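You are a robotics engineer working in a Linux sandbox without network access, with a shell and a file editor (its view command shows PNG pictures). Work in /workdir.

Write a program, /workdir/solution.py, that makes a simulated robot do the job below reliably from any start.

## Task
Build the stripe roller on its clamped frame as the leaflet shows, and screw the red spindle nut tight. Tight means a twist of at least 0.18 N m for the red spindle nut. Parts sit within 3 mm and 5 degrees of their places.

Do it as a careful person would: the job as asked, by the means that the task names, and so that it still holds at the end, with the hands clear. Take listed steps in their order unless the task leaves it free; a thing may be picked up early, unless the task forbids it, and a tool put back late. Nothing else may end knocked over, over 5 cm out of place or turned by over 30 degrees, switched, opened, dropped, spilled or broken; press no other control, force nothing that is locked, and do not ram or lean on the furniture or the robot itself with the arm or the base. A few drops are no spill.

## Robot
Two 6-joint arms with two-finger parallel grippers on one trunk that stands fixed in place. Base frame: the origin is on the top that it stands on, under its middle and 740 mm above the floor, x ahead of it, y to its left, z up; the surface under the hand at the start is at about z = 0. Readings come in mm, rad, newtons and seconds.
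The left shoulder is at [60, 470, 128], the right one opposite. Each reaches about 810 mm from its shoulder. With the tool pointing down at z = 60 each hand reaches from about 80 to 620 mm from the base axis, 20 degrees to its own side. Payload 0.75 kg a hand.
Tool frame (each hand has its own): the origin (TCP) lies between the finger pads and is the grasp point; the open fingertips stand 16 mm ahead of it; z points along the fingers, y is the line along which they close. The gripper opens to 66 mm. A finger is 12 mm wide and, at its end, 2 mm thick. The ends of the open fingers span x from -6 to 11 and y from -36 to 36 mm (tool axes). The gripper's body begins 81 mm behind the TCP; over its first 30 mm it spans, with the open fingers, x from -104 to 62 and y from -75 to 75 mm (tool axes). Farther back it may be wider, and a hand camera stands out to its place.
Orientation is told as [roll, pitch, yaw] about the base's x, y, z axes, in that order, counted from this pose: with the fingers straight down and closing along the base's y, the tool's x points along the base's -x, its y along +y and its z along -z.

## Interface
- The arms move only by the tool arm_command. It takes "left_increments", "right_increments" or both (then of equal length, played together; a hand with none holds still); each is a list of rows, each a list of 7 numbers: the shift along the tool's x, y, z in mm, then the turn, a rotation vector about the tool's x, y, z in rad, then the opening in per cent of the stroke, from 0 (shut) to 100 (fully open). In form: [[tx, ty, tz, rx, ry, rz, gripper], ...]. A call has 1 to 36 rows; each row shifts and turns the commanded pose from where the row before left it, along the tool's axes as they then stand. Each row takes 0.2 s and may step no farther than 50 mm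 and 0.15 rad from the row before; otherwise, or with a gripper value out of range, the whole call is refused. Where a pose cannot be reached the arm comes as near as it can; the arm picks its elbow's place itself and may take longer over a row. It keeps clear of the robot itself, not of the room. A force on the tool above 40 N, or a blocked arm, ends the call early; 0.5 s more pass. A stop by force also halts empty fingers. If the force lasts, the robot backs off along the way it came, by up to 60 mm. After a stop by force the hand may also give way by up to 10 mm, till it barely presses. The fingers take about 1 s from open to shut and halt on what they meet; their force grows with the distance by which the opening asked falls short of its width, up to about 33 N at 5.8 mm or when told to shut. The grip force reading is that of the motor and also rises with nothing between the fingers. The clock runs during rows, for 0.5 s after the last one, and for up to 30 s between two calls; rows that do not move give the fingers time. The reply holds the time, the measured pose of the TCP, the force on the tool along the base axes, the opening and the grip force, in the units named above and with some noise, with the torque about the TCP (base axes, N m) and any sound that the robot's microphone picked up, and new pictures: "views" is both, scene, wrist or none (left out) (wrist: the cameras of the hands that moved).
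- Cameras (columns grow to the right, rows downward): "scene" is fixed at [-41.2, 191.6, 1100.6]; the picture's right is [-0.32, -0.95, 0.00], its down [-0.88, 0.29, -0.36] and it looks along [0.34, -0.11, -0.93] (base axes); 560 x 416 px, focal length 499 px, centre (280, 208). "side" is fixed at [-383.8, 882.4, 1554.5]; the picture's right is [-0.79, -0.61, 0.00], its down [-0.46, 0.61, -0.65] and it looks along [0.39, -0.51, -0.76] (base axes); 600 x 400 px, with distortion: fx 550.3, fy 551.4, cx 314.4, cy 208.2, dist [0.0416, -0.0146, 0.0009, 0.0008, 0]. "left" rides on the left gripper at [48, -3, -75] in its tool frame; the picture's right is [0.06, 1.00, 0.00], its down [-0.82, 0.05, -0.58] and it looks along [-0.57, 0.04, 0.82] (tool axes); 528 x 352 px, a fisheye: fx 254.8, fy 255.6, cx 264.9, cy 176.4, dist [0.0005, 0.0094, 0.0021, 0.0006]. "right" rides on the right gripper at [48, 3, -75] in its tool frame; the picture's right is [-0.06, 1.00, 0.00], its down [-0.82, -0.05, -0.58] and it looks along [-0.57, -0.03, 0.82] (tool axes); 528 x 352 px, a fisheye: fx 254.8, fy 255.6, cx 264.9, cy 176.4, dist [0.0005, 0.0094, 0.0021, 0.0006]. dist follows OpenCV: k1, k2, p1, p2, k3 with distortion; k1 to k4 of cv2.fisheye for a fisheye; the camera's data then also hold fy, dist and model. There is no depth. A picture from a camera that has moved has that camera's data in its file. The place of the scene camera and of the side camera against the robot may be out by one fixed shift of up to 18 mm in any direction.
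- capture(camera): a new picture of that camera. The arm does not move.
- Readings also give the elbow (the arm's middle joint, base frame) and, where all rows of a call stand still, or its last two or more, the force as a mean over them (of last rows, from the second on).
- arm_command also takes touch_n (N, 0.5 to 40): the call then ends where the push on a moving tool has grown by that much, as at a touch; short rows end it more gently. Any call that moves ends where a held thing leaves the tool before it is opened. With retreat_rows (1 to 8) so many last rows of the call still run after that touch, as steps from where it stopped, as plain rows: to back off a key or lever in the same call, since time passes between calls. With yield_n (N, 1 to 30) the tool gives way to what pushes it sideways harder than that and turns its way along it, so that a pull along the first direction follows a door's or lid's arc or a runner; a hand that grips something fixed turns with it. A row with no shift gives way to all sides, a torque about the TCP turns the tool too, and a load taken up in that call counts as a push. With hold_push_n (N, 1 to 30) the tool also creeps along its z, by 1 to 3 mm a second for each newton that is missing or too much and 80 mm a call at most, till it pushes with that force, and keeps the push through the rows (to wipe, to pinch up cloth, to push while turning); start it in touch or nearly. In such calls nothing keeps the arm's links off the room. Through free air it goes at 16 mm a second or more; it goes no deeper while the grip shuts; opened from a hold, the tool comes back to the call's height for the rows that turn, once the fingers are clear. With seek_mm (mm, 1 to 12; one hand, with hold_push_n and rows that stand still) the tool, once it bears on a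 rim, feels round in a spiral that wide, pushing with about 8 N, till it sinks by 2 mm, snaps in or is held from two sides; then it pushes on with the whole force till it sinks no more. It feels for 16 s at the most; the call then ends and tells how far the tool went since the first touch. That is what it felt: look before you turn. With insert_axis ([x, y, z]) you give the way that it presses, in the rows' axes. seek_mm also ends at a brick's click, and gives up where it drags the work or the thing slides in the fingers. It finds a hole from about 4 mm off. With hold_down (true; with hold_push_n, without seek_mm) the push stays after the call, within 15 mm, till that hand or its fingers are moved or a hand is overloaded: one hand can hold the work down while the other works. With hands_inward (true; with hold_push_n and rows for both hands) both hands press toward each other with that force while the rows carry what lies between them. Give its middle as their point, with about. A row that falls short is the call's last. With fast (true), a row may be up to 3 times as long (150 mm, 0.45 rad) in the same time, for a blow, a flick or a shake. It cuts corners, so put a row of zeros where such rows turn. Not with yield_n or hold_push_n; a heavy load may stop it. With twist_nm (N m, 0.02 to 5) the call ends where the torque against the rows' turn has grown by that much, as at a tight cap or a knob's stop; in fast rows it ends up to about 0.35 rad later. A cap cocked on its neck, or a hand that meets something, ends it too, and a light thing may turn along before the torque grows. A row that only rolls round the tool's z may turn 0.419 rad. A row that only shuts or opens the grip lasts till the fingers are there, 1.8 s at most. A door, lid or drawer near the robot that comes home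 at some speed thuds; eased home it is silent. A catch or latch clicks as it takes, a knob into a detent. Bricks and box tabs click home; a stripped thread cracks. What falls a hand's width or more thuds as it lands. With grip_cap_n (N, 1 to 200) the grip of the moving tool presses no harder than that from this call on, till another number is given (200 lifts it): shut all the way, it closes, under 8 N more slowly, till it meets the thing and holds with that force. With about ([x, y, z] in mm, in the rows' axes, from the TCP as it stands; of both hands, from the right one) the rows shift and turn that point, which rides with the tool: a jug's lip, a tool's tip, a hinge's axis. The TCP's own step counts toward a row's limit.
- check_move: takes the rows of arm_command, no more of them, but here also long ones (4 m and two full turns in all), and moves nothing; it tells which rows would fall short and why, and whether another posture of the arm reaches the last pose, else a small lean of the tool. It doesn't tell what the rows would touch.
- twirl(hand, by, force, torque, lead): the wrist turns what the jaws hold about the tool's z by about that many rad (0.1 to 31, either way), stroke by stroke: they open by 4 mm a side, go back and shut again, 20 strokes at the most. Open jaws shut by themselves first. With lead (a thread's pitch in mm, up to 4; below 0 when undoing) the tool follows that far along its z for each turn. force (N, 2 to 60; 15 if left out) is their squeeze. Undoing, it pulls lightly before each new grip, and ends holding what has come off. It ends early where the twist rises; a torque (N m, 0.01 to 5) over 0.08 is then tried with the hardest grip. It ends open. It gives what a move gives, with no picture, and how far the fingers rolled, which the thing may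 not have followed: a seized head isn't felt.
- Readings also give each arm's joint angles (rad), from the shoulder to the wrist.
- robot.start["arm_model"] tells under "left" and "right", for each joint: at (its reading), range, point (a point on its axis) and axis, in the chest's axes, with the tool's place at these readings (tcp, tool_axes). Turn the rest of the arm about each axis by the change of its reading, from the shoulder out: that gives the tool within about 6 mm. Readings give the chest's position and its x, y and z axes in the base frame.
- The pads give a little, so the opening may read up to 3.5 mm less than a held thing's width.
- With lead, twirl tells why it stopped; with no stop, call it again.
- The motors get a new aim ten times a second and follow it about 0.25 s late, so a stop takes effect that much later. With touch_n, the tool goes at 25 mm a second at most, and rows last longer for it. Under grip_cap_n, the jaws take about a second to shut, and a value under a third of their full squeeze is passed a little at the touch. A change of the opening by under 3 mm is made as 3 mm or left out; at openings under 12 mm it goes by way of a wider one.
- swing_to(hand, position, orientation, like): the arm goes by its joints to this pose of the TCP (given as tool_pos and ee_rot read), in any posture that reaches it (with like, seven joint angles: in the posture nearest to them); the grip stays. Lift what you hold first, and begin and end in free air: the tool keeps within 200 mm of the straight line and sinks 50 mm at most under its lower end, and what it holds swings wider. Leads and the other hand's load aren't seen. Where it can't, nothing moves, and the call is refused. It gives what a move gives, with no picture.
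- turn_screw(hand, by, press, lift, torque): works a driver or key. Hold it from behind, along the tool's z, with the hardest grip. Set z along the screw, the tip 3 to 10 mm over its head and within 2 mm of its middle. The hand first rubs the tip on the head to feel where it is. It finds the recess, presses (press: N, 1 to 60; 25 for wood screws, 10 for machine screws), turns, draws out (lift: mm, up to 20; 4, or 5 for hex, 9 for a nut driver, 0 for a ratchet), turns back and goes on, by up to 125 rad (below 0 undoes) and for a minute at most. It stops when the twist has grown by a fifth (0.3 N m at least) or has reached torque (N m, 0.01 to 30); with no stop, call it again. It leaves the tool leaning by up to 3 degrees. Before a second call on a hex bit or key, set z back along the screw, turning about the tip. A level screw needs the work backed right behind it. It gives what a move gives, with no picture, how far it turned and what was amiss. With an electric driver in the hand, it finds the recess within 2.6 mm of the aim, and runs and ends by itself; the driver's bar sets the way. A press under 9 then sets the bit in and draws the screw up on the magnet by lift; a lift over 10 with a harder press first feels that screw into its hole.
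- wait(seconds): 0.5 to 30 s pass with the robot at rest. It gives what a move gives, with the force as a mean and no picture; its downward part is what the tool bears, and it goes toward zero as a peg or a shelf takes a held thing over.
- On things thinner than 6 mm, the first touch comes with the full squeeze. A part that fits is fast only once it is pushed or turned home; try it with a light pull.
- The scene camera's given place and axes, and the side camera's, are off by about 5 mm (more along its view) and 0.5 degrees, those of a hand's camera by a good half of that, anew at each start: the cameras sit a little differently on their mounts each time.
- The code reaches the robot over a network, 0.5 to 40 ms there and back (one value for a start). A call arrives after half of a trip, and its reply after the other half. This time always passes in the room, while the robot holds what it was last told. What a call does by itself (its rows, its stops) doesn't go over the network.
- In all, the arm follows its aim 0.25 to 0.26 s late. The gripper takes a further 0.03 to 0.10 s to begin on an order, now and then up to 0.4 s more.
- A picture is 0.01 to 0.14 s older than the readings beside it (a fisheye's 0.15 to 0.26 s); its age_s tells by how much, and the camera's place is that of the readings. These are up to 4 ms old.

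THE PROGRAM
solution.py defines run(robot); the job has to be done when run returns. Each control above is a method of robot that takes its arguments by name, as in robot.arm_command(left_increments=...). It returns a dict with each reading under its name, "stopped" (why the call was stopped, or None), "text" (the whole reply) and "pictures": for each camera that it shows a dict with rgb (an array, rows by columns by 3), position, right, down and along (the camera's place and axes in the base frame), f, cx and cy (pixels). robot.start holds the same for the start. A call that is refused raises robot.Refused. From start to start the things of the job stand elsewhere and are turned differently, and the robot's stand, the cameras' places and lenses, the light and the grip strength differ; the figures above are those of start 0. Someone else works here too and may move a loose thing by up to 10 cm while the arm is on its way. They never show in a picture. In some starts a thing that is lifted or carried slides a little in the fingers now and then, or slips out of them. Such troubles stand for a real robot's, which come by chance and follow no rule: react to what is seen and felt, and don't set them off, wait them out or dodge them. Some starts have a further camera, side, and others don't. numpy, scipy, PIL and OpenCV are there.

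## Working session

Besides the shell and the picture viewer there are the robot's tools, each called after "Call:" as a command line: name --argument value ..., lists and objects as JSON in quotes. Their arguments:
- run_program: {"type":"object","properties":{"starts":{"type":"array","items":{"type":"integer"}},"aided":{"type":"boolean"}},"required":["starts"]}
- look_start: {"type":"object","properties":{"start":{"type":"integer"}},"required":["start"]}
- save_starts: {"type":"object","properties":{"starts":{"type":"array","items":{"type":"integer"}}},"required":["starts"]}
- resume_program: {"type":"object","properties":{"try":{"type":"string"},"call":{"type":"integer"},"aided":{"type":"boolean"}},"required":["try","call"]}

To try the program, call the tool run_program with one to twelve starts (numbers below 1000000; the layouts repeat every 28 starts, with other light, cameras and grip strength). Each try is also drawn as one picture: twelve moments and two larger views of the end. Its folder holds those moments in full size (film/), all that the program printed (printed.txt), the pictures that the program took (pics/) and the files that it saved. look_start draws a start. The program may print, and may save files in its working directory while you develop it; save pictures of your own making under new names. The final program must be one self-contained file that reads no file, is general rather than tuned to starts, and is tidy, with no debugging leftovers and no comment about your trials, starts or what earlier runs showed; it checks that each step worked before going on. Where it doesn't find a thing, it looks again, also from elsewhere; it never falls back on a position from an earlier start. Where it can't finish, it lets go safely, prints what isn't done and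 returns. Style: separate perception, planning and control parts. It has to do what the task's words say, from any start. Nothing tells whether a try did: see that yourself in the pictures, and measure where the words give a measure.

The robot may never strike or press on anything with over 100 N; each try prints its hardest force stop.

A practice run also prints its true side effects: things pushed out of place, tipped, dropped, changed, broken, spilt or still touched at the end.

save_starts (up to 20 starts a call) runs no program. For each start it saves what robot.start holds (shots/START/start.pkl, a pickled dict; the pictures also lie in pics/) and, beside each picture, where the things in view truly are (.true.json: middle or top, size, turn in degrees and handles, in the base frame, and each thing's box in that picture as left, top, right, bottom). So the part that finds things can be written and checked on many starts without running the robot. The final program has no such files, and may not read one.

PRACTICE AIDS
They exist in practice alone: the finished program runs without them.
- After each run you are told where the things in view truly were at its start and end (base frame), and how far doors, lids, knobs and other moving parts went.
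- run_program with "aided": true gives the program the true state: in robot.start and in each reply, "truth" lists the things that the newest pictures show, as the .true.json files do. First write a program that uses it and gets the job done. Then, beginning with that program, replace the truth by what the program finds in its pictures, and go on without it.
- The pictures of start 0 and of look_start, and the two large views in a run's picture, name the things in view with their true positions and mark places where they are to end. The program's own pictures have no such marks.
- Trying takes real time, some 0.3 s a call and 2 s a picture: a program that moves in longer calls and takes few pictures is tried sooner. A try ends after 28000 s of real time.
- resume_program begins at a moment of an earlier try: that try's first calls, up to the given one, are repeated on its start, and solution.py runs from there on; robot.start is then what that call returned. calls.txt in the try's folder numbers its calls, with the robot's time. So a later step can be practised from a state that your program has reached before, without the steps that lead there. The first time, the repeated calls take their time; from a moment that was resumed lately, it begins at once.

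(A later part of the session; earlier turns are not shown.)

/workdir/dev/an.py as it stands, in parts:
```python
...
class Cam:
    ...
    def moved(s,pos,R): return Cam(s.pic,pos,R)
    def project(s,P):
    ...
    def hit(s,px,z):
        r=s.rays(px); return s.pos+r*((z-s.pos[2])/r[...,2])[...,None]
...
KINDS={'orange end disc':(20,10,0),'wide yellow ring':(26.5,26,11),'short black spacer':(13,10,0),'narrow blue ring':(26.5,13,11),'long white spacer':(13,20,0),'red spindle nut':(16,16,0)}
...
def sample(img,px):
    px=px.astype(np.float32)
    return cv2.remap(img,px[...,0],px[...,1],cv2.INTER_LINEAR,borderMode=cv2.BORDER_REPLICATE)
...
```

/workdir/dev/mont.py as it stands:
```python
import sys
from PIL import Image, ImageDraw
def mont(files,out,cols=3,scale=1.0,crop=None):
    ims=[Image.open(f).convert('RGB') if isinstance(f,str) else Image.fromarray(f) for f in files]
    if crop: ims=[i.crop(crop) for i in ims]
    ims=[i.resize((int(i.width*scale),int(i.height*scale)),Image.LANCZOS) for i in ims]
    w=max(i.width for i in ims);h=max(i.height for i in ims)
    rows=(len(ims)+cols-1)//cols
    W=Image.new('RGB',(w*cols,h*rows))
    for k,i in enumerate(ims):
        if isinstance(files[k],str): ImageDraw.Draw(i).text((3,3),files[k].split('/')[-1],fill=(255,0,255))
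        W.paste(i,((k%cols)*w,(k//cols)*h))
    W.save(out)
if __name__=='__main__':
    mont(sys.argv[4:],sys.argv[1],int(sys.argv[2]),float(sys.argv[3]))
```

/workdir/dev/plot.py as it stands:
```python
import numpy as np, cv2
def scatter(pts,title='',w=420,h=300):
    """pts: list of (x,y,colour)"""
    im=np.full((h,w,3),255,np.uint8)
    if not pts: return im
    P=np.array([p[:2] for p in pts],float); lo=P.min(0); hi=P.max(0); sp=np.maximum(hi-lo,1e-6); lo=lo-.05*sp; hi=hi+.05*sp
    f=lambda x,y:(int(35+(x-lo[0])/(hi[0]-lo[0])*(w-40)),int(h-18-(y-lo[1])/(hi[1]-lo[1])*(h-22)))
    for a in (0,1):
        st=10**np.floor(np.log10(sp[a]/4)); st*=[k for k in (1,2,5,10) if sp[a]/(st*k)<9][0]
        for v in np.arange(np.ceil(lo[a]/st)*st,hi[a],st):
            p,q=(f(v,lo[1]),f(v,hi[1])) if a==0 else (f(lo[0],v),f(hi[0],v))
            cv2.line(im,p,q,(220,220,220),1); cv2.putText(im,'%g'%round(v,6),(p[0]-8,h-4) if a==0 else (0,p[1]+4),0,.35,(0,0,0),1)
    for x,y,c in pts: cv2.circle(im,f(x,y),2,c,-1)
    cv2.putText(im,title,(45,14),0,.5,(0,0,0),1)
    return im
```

Call:
run_program --starts '[0]'

```text
start 0: the program ran to its end; ended at 148 s after 94 calls; force stops 0; side effects: none; picture: runs/010_start0/film.png
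truly, at the start (base frame, mm): orange end disc middle [384.0, 147.0, 5.0], turned 12.0 degrees; wide yellow ring middle [428.0, -276.0, 13.0], turned -86.0 degrees; short black spacer middle [202.0, -114.0, 5.0], turned -140.0 degrees; narrow blue ring middle [428.0, -29.0, 7.0], turned -15.0 degrees; long white spacer middle [212.0, -18.0, 10.0], turned 162.0 degrees; narrow blue ring middle [434.0, -179.0, 7.0], turned -40.0 degrees; short black spacer middle [293.0, -45.0, 5.0], turned 87.0 degrees; wide yellow ring middle [264.0, 147.0, 13.0], turned 6.0 degrees; orange end disc middle [192.0, -232.0, 5.0], turned -55.0 degrees; red spindle nut middle [94.0, -46.0, 8.0], turned -84.0 degrees; stencil frame middle [313.0, 510.0, 22.0], turned -90.0 degrees; blue clamp bar middle [227.0, 510.0, 6.0], turned -90.0 degrees; blank stencil middle [432.0, 510.0, 8.0], turned -89.0 degrees; letter stencil middle [435.0, 441.0, 8.0], turned -88.0 degrees; letter stencil middle [432.0, 372.0, 8.0], turned -92.0 degrees; letter stencil middle [435.0, 579.0, 8.0], turned -92.0 degrees
truly, at the end (base frame, mm): orange end disc middle [384.0, 147.0, 5.0], turned 12.0 degrees; wide yellow ring middle [428.0, -276.0, 13.0], turned -86.0 degrees; short black spacer middle [202.0, -114.0, 5.0], turned -140.0 degrees; narrow blue ring middle [428.0, -29.0, 7.0], turned -15.0 degrees; long white spacer middle [212.0, -18.0, 10.0], turned 162.0 degrees; narrow blue ring middle [434.0, -179.0, 7.0], turned -40.0 degrees; short black spacer middle [293.0, -45.0, 5.0], turned 87.0 degrees; wide yellow ring middle [264.0, 147.0, 13.0], turned 6.0 degrees; orange end disc middle [192.0, -232.0, 5.0], turned -55.0 degrees; red spindle nut middle [94.0, -46.0, 8.0], turned -84.0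 degrees; stencil frame middle [313.0, 510.0, 22.0], turned -90.0 degrees; blue clamp bar middle [227.0, 510.0, 6.0], turned -90.0 degrees; blank stencil middle [432.0, 510.0, 8.0], turned -89.0 degrees; letter stencil middle [435.0, 441.0, 8.0], turned -88.0 degrees; letter stencil middle [432.0, 372.0, 8.0], turned -92.0 degrees; letter stencil middle [435.0, 579.0, 8.0], turned -92.0 degrees
0.59 -0.05 -0.11] F [2.5, 5.5, 3.9] op 65.9 0.1 None
    left [-0.2  0.1 -0.2]
 89 t=141.6 right fix pos [ 220.1 -110.2  235.1] err [2.7 0.3 0.1] rerr [-0.59 -0.05 -0.11] F [3.1, 4.8, 3.1] op 65.9 0.0 None
    left [-0.1  0.2 -0.1]
 90 t=142.9 right sink pos [ 219.6 -109.5  231.5] err [2.2 1.  1.5] rerr [-0.48 -0.1  -0.11] F [2.8, 5.1, 3.0] op 65.9 0.1 None
    left [ 0.4 -0.5  3.5]
 91 t=144.2 right sink pos [ 219.5 -110.   225.8] err [2.1 0.5 0.8] rerr [-0.64 -0.03 -0.11] F [2.5, 6.3, 3.6] op 65.9 0.1 None
    left [0.5 0.  9.2]
 92 t=145.6 right sink pos [ 219.5 -109.9  220.7] err [2.1 0.6 0.7] rerr [-0.64 -0.03 -0.11] F [3.4, 6.0, 3.2] op 65.9 0.0 None
    left [ 0.5 -0.1 14.3]
 93 t=146.9 right sink pos [ 219.2 -110.   215.6] err [1.8 0.5 0.6] rerr [-0.64 -0.03 -0.11] F [3.2, 6.2, 2.8] op 65.9 0.0 None
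    left [ 0.8  0.  19.4]
 94 t=148.2 right sink pos [ 219.3 -109.6  212.3] err [1.9 0.9 2.3] rerr [-0.59 -0.05 -0.11] F [2.2, 5.7, 3.2] op 65.9 0.0 None
    left [ 0.7 -0.4 22.7]
............................................................................................................................................................................................................................................................................................................................................................................................................................................................................................................................................................................................................................................................................................................................................................................................................................................................................................................................................................................................................................................................................................................................................................................................................................................................................................................................................................................................................................................................................................................................................................
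```

```bash
cd /workdir; cut -c1-125 runs/010_start0/printed.txt | grep -v '^\.\.\.' | sed 's/ op 6.*//; s/right //' | awk '/left/{printf "%s\n",$0;next}{printf "\n%s",$0}' | grep -v '^$' | cut -c1-140 | sed 's/pos \[[^]]*\]//' | head -80
```

```text
  1 t=2.6 go  err [-0.4 -3.1 -2. ] rerr [-0.69 -0.13 -0.4 ] F [-3.6, -7.1, -4.1]
  2 t=4.3 A  err [ 1.2  1.8 -3.5] rerr [-0.79 -0.08 -0.17] F [3.4, 7.8, 4.0]
  3 t=7.8 wait  err [ 1.1  1.5 -3.7] rerr [-0.79 -0.08 -0.17] F [2.4, 6.2, 2.5]
  4 t=11.3 wait  err [ 1.2  1.  -3.9] rerr [-0.79 -0.08 -0.17] F [2.6, 5.6, 2.7]
  5 t=14.9 wait  err [ 1.1  0.8 -3.9] rerr [-0.79 -0.08 -0.17] F [1.4, 4.1, 1.6]
  6 t=18.4 wait  err [ 1.1  0.7 -3.8] rerr [-0.74  0.02 -0.17] F [0.7, 3.0, 1.4]
  7 t=21.9 wait  err [ 1.   0.6 -3.7] rerr [-0.74  0.02 -0.17] F [0.7, 3.2, 1.6]
  8 t=25.4 wait  err [ 1.   0.5 -3.6] rerr [-0.64 -0.03 -0.17] F [0.2, 2.6, 0.4]
  9 t=28.9 wait  err [ 0.9  0.4 -3.3] rerr [-0.64 -0.03 -0.17] F [0.6, 2.4, 0.1]
 10 t=32.5 wait  err [ 0.9  0.3 -3.1] rerr [-0.64 -0.03 -0.17] F [1.5, 2.0, 0.1]
 11 t=33.8 zero  err [ 0.9  0.3 -3.1] rerr [-0.64 -0.03 -0.17] F [0.9, 1.1, 0.4]
 12 t=35.1 zero  err [ 0.9  0.3 -3. ] rerr [-0.64 -0.03 -0.17] F [1.6, 2.8, 0.5]
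 13 t=36.5 zero  err [ 0.9  0.2 -3. ] rerr [-0.64 -0.03 -0.17] F [0.7, 2.1, 0.0]
 14 t=37.8 zero  err [ 0.8  0.2 -3. ] rerr [-0.59 -0.05 -0.17] F [1.2, 1.8, 0.3]
 15 t=39.1 zero  err [ 0.8  0.2 -2.9] rerr [-0.59 -0.05 -0.17] F [0.4, 0.9, -0.3]
 16 t=40.4 zero  err [ 0.8  0.2 -2.9] rerr [-0.59 -0.05 -0.17] F [-0.1, 1.0, 0.6]
 17 t=41.8 zero  err [ 0.8  0.2 -2.8] rerr [-0.59 -0.05 -0.17] F [0.6, 1.2, -0.4]
 18 t=43.1 zero  err [ 0.8  0.2 -2.8] rerr [-0.59 -0.05 -0.17] F [1.0, 0.8, 0.6]
 19 t=44.4 tiny  err [ 0.8  0.4 -2.7] rerr [-0.59 -0.05 -0.17] F [0.2, 1.1, -0.2]
 20 t=45.8 tiny  err [ 0.8  0.4 -2.7] rerr [-0.59 -0.05 -0.17] F [0.5, 0.5, -0.6]
 21 t=47.1 tiny  err [ 0.8  0.4 -2.6] rerr [-0.59 -0.05 -0.17] F [1.5, 0.8, 0.1]
 22 t=48.4 tiny  err [ 0.8  0.4 -2.6] rerr [-0.59 -0.05 -0.17] F [1.1, 2.0, 0.2]
 23 t=49.8 tiny  err [ 0.8  0.4 -2.6] rerr [-0.59 -0.05 -0.17] F [0.0, 1.0, -0.2]
 24 t=51.1 tiny  err [ 0.8  0.4 -2.5] rerr [-0.59 -0.05 -0.17] F [0.9, 1.0, 0.0]
 25 t=52.4 tiny  err [ 0.8  0.4 -2.5] rerr [-0.59 -0.05 -0.17] F [0.2, 0.6, 0.2]
 26 t=53.8 tiny  err [ 0.8  0.4 -2.5] rerr [-0.59 -0.05 -0.17] F [0.1, 1.0, 0.5]
 27 t=55.1 tiny  err [ 0.8  0.4 -2.4] rerr [-0.59 -0.05 -0.17] F [0.0, 1.7, -0.4]
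 28 t=56.4 tiny  err [ 0.8  0.3 -2.4] rerr [-0.59 -0.05 -0.17] F [1.2, 1.5, 0.3]
 29 t=57.8 tiny  err [ 0.8  0.3 -2.4] rerr [-0.48 -0.1  -0.17] F [0.8, 0.8, 0.7]
 30 t=59.1 tiny  err [ 0.8  0.3 -2.3] rerr [-0.48 -0.1  -0.17] F [-0.3, 1.8, 0.4]
 31 t=60.4 xstep  err [ 0.8  0.3 -2.3] rerr [-0.48 -0.1  -0.17] F [0.3, 0.5, 0.2]
 32 t=61.8 xstep  err [ 0.3  0.3 -2.3] rerr [-0.48 -0.1  -0.17] F [0.1, 1.6, -0.7]
 33 t=63.1 xstep  err [-0.2  0.3 -2.3] rerr [-0.48 -0.1  -0.17] F [-0.3, 0.1, -0.3]
 34 t=64.4 xstep  err [-0.7  0.3 -2.3] rerr [-0.48 -0.1  -0.06] F [1.2, 2.3, 0.5]
 35 t=65.8 xstep  err [-0.2 -0.1 -2.2] rerr [-0.48 -0.1  -0.06] F [-1.1, -2.2, -0.6]
 36 t=67.1 xstep  err [-0.7 -0.1 -2.2] rerr [-0.48 -0.1  -0.06] F [-0.6, -0.8, -0.3]
 37 t=68.4 xstep  err [-0.6 -0.7 -2.1] rerr [-0.48 -0.1  -0.06] F [-1.7, -2.2, -0.7]
 38 t=69.8 xstep  err [-1.  -0.7 -2.1] rerr [-0.48 -0.1  -0.06] F [-1.7, -1.3, -0.1]
 39 t=71.1 xback  err [-1.  -0.6 -2. ] rerr [-0.48 -0.1  -0.06] F [-1.5, -1.4, -0.1]
 40 t=72.5 xback  err [-0.4 -0.6 -2. ] rerr [-0.48 -0.1  -0.06] F [-0.9, -1.4, -0.8]
 41 t=73.8 xback  err [ 0.1 -0.6 -1.9] rerr [-0.38 -0.14 -0.11] F [-0.9, -0.9, 0.3]
 42 t=75.1 xback  err [ 0.7 -0.5 -1.9] rerr [-0.38 -0.14 -0.11] F [-1.0, -1.3, -1.6]
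 43 t=76.5 xback  err [ 1.2 -0.5 -1.8] rerr [-0.38 -0.14 -0.11] F [0.2, 1.9, 1.2]
 44 t=77.8 xback  err [ 1.6 -0.5 -1.9] rerr [-0.38 -0.14 -0.11] F [1.1, 0.8, 1.5]
 45 t=79.1 xback  err [ 1.6 -0.4 -1.9] rerr [-0.38 -0.14 -0.11] F [1.1, 1.3, 0.7]
 46 t=80.5 xback  err [ 2.1 -0.4 -1.9] rerr [-0.38 -0.14 -0.11] F [0.8, 1.2, 0.9]
 47 t=81.4 away  err [-0.9  0.  -1.5] rerr [-0.33 -0.17 -0.17] F [-3.5, -6.5, -3.3]
 48 t=82.2 over  err [0.9 0.7 2.2] rerr [-0.01 -0.31  0.11] F [0.8, 2.0, 3.9]
 49 t=85.3 down  err [ 0.8  0.8 -1.5] rerr [-0.48 -0.1   0.12] F [1.4, 5.6, 3.7]
 50 t=86.6 fix  err [ 1.3  0.9 -3.2] rerr [-0.69 -0.    0.12] F [2.8, 6.2, 3.0]    left [-0.5 -0.1  3.2]
 51 t=88.0 fix  err [ 1.8  0.9 -3.3] rerr [-0.64 -0.03 -0.11] F [3.4, 6.8, 3.9]    left [-0.5  0.   3.3]
 52 t=89.3 fix  err [ 2.2  0.8 -3.4] rerr [-0.64 -0.03 -0.11] F [2.7, 6.3, 2.5]    left [-0.4  0.1  3.4]
 53 t=90.7 fix  err [ 2.5  0.6 -3.5] rerr [-0.64 -0.03  0.  ] F [2.2, 5.3, 2.6]    left [-0.3  0.2  3.5]
 54 t=92.0 sink  err [ 2.   0.8 -2.9] rerr [-0.74  0.02 -0.06] F [3.2, 7.1, 3.7]    left [0.2 0.  7.9]
 55 t=93.3 sink  err [ 2.   0.8 -3.1] rerr [-0.74  0.02 -0.06] F [3.5, 7.2, 3.8]    left [ 0.2  0.  13.1]
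 56 t=94.7 sink  err [ 1.7  0.2 -2.6] rerr [-0.85  0.07 -0.11] F [2.7, 7.3, 2.2]    left [ 0.5  0.6 17.6]
 57 t=96.0 sink  err [ 1.8  1.  -2.1] rerr [-0.64 -0.03 -0.06] F [2.7, 5.9, 3.0]    left [ 0.4 -0.2 22.1]
 58 t=97.3 sink  err [ 1.7  0.6 -1.4] rerr [-0.74  0.02 -0.06] F [3.2, 6.8, 2.0]    left [ 0.5  0.2 26.4]
 59 t=98.5 away  err [-0.8 -0.9 -1.6] rerr [-0.27 -0.19 -0.17] F [-3.7, -6.5, -5.5]
 60 t=99.2 over  err [1.4 0.  3.9] rerr [ 0.09 -0.36  0.11] F [0.0, 1.6, 3.1]
 61 t=102.3 down  err [1.6 0.7 0.8] rerr [-0.33 -0.17 -0.06] F [2.4, 4.7, 3.9]
 62 t=103.7 fix  err [ 2.3  0.5 -1.6] rerr [-0.59 -0.05 -0.11] F [3.2, 5.5, 3.6]    left [-0.7  0.2  1.6]
 63 t=105.0 fix  err [ 2.5  0.4 -1.7] rerr [-0.59 -0.05 -0.11] F [2.3, 3.6, 3.8]    left [-0.2  0.1  1.7]
 64 t=106.3 fix  err [ 2.3  0.4 -1.8] rerr [-0.59 -0.05 -0.11] F [2.8, 4.7, 2.6]    left [0.2 0.  1.8]
 65 t=107.7 fix  err [ 2.   0.3 -1.9] rerr [-0.69 -0.   -0.11] F [2.1, 5.6, 2.7]    left [0.3 0.1 1.9]
 66 t=109.0 sink  err [ 1.7  0.5 -1.3] rerr [-0.69 -0.   -0.11] F [3.6, 6.2, 3.6]    left [ 0.6 -0.1  6.3]
 67 t=110.3 sink  err [ 1.9  0.9 -1.3] rerr [-0.59 -0.05 -0.11] F [2.9, 6.7, 3.6]    left [ 0.4 -0.5 11.3]
 68 t=111.7 sink  err [ 1.8  0.6 -0.8] rerr [-0.69 -0.   -0.11] F [3.7, 5.8, 3.4]    left [ 0.5 -0.2 15.8]
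 69 t=113.0 sink  err [ 1.7  0.5 -0.6] rerr [-0.69 -0.   -0.11] F [2.5, 5.9, 3.6]    left [ 0.6 -0.1 20.6]
 70 t=114.3 sink  err [1.8 0.8 0.6] rerr [-0.48 -0.1  -0.11] F [1.6, 5.8, 3.0]    left [ 0.5 -0.4 24.4]
 71 t=115.5 away  err [-1.3 -0.7 -0.6] rerr [-0.28 -0.06 -0.17] F [-4.0, -7.3, -5.5]
 72 t=116.2 over  err [ 0.1 -0.2  3.8] rerr [-0.12 -0.26  0.11] F [1.4, 3.6, 4.5]
 73 t=119.4 down  err [0.4 1.  0.5] rerr [-0.48 -0.1   0.12] F [2.8, 4.9, 3.3]
 74 t=120.7 fix  err [ 0.5  1.1 -1.3] rerr [-0.64 -0.03  0.12] F [1.7, 3.8, 1.6]    left [-0.1 -0.1  1.3]
 75 t=122.0 fix  err [ 0.6  1.2 -1.3] rerr [-0.64 -0.03  0.12] F [1.4, 3.8, 1.7]    left [-0.1 -0.1  1.3]
 76 t=123.4 fix  err [ 0.7  1.2 -1.3] rerr [-0.64 -0.03  0.12] F [1.7, 2.7, 1.2]    left [-0.1  0.   1.3]
 77 t=124.7 fix  err [ 0.8  1.1 -1.4] rerr [-0.64 -0.03  0.12] F [2.4, 5.8, 2.6]    left [-0.1  0.1  1.4]
 78 t=126.0 sink  err [ 0.6  1.2 -0.8] rerr [-0.64 -0.03  0.12] F [2.8, 6.4, 4.2]    left [0.1 0.  5.8]
 79 t=127.4 sink  err [ 0.8  1.1 -1.4] rerr [-0.74  0.02  0.12] F [3.0, 7.2, 3.4]    left [-0.1  0.1 11.4]
 80 t=128.7 sink  err [0.9 1.7 0.4] rerr [-0.59 -0.05  0.12] F [2.3, 5.6, 3.5]    left [-0.2 -0.5 14.6]
```

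```bash
cd /workdir; python3 -c "
import json
d=json.load(open('shots/3/pics/000_right.true.json')); print(d.keys()); print(d['things'][:2]); 
import glob; print(glob.glob('shots/3/pics/*'))
d=json.load(open('shots/3/pics/000_scene.true.json')); print([t for t in d['things'] if 'leaf' in t['name']]); print(set(t['name'] for t in d['things']))
"
cat > tmp/v.py <<'E'
import sys; sys.path.insert(0,'dev')
from an import *
from plot import scatter
from mont import mont
np.set_printoptions(suppress=True,precision=2,linewidth=200)
col={'orange end disc':(255,120,0),'wide yellow ring':(200,180,0),'short black spacer':(0,0,0),'narrow blue ring':(0,0,255),'long white spacer':(0,200,200),'red spindle nut':(255,0,120)}
S=[];TB=[]
g=np.stack(np.meshgrid(np.arange(100,450,15.),np.arange(-520,200,15.),[0.]),-1).reshape(-1,3)
ph=np.linspace(0,2*np.pi,24,endpoint=False);U=np.stack([np.cos(ph),np.sin(ph),0*ph],1)
for s in range(88):
    st=pickle.load(open(f'shots/{s}/start.pkl','rb'))
    for cn in ('scene','right','left'):
        c=Cam(st['pictures'][cn]); im=c.rgb.astype(np.float32); H,W=im.shape[:2]
        px=c.project(g); ok=(px[:,0]>0)&(px[:,0]<W-1)&(px[:,1]>0)&(px[:,1]<H-1)
        v=sample(im,px[ok][None])[0]
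        if cn!='scene': v=v[v.mean(1)>.75*np.percentile(v.mean(1),70)]
        if len(v)<50: continue
        t=np.median(v,0); TB.append((cn,t))
        for th in json.load(open(f'shots/{s}/pics/000_{cn}.true.json'))['things']:
            if th['name'] in KINDS and 'box' in th:
                r,h,hub=KINDS[th['name']]; b=np.array(th['box'],float); m=(b[:2]+b[2:])/2-.5
                P=c.hit(m,h/2); P[2]=h
                if np.linalg.norm(P-c.pos)>550 and cn!='scene': continue
                p=c.project(P+U*(r+max(hub,4.5))/2)
                if p.min()<0 or p[:,0].max()>W or p[:,1].max()>H: continue
                v=np.median(sample(im,p[None])[0],0); o=np.median(sample(im,c.project(P*[1,1,0]+U*(r+14))[None])[0],0)
                S.append((cn,th['name'],v,t,o,s))
pickle.dump(S,open('tmp/col.pkl','wb'))
def f(v): l=np.log(v+8); return l[0]-l[1],l[2]-l[1],np.log(v.mean()+8)
ims=[scatter([(*f(t)[:2],(255,0,0) if cn=='scene' else (0,0,255)) for cn,t in TB],'table chroma',520,400),
 scatter([(f(t)[0],t.mean(),(255,0,0) if cn=='scene' else (0,0,255)) for cn,t in TB],'table br',520,400)]
for sc in (True,False):
    X=[(np.array(f(v))-f(t),f(v)[2]-f(o)[2],col[n]) for cn,n,v,t,o,s in S if (cn=='scene')==sc]
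    ims+=[scatter([(a[0],a[1],c) for a,b,c in X],'chroma scene=%s'%sc,520,400),scatter([(a[0],b,c) for a,b,c in X if c in((0,0,0),(0,200,200))],'u vs l local',520,400)]
mont([ims[i] for i in (0,2,3,1,4,5)],'tmp/a.png',3)
E
python3 tmp/v.py
```

```text
dict_keys(['time_s', 'things'])
[{'name': 'orange end disc', 'centre': [279.0, 27.0, 5.0], 'size': [40.0, 40.0, 10.0], 'yaw': -88.0, 'tilt': 0, 'foot_top_z': [0.0, 10.0], 'box': [512, 10, 542, 49]}, {'name': 'wide yellow ring', 'centre': [323.0, -48.0, 13.0], 'size': [53.0, 53.0, 26.0], 'yaw': -110.0, 'tilt': 0, 'foot_top_z': [0.0, 26.0], 'box': [481, 20, 523, 70]}]
['shots/3/pics/000_scene.png', 'shots/3/pics/000_left.json', 'shots/3/pics/000_left.png', 'shots/3/pics/000_side.true.json', 'shots/3/pics/000_scene.json', 'shots/3/pics/000_scene.true.json', 'shots/3/pics/000_right.true.json', 'shots/3/pics/000_right.png', 'shots/3/pics/000_left.true.json', 'shots/3/pics/000_side.json', 'shots/3/pics/000_right.json', 'shots/3/pics/000_side.png']
[{'name': 'stripe roller leaflet', 'centre': [567.0, -271.0, 133.0], 'size': [420.0, 193.0, 265.0], 'yaw': -99.0, 'tilt': 0, 'foot_top_z': [0.0, 265.0], 'box': [281, 0, 499, 160]}]
{'narrow blue ring', 'red spindle nut', 'blue clamp bar', 'letter stencil', 'wide yellow ring', 'blank stencil', 'orange end disc', 'long white spacer', 'short black spacer', 'stencil frame', 'stripe roller leaflet'}
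```

View /workdir/tmp/a.png

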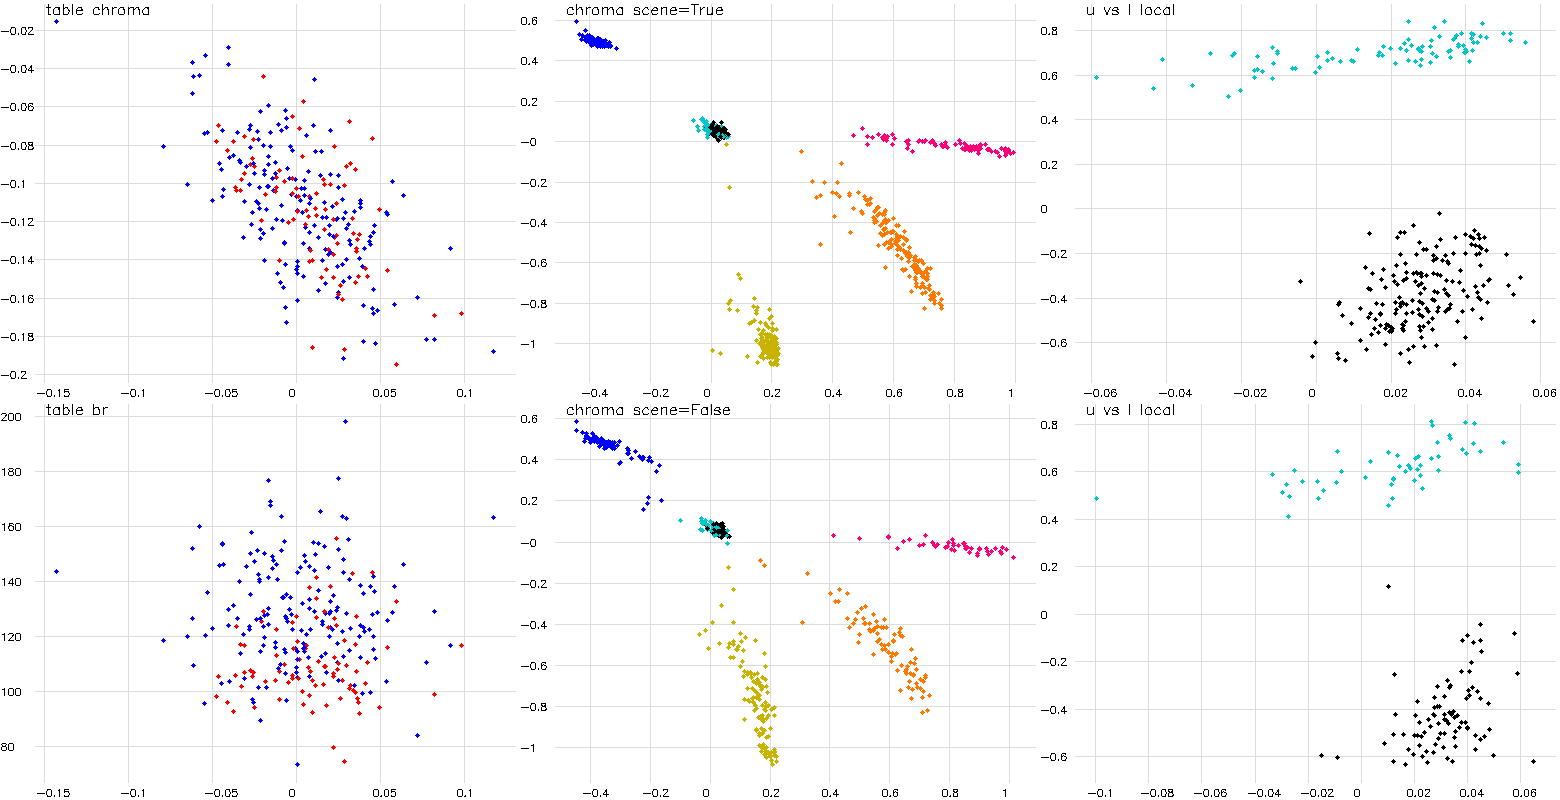

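```bash
cd /workdir; cat > tmp/v.py <<'E'
import sys; sys.path.insert(0,'dev')
from an import *
from mont import mont
np.set_printoptions(suppress=True,precision=2,linewidth=200)
L=pickle.load(open('runs/009_start28/log.pkl','rb'))
PS=pickle.load(open('tmp/poses28.pkl','rb'))
ims=[]
for h,ids in (('right',range(0,21)),('left',range(81,96))):
    ids=[i for i in ids if h in L[i][2].get('pictures',{})]
    med=np.median([L[i][2]['pictures'][h]['rgb'] for i in ids],0)
    i=ids[3]; c=Cam(L[i][2]['pictures'][h]).moved(*PS[h,i]); p,R=PS[h,'tool',i][:2]
    print(h,'mount',R.T@(c.pos-p), R.T@c.R)
    for sg in (-1,1):
        P=np.array([[x,sg*y,z] for x,y,z in [(6,33,16),(-6,33,16),(6,35,16),(11,33,0),(-11,33,0),(0,33,0)]])
        px=c.project(p+P@R.T); m=px[0].round().astype(int)
        cr=(255*(med[m[1]-25:m[1]+55,m[0]-40:m[0]+40]/255)**.6).astype(np.uint8)
        cr=cv2.resize(cr,None,fx=9,fy=9,interpolation=cv2.INTER_CUBIC)
        for q in px: cv2.circle(cr,tuple(int(v) for v in (q-m+[40,25]+.5)*9),3,(255,0,0),-1)
        ims.append(cr)
mont(ims,'tmp/a.png',2)
E
python3 tmp/v.py
```

```text
right mount [ 46.92   2.67 -76.34] [[-0.06 -0.82 -0.57]
 [ 1.   -0.05 -0.03]
 [-0.   -0.57  0.82]]
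left mount [ 42.38  -1.17 -75.48] [[ 0.06 -0.82 -0.57]
 [ 1.    0.05  0.04]
 [-0.   -0.57  0.82]]
```

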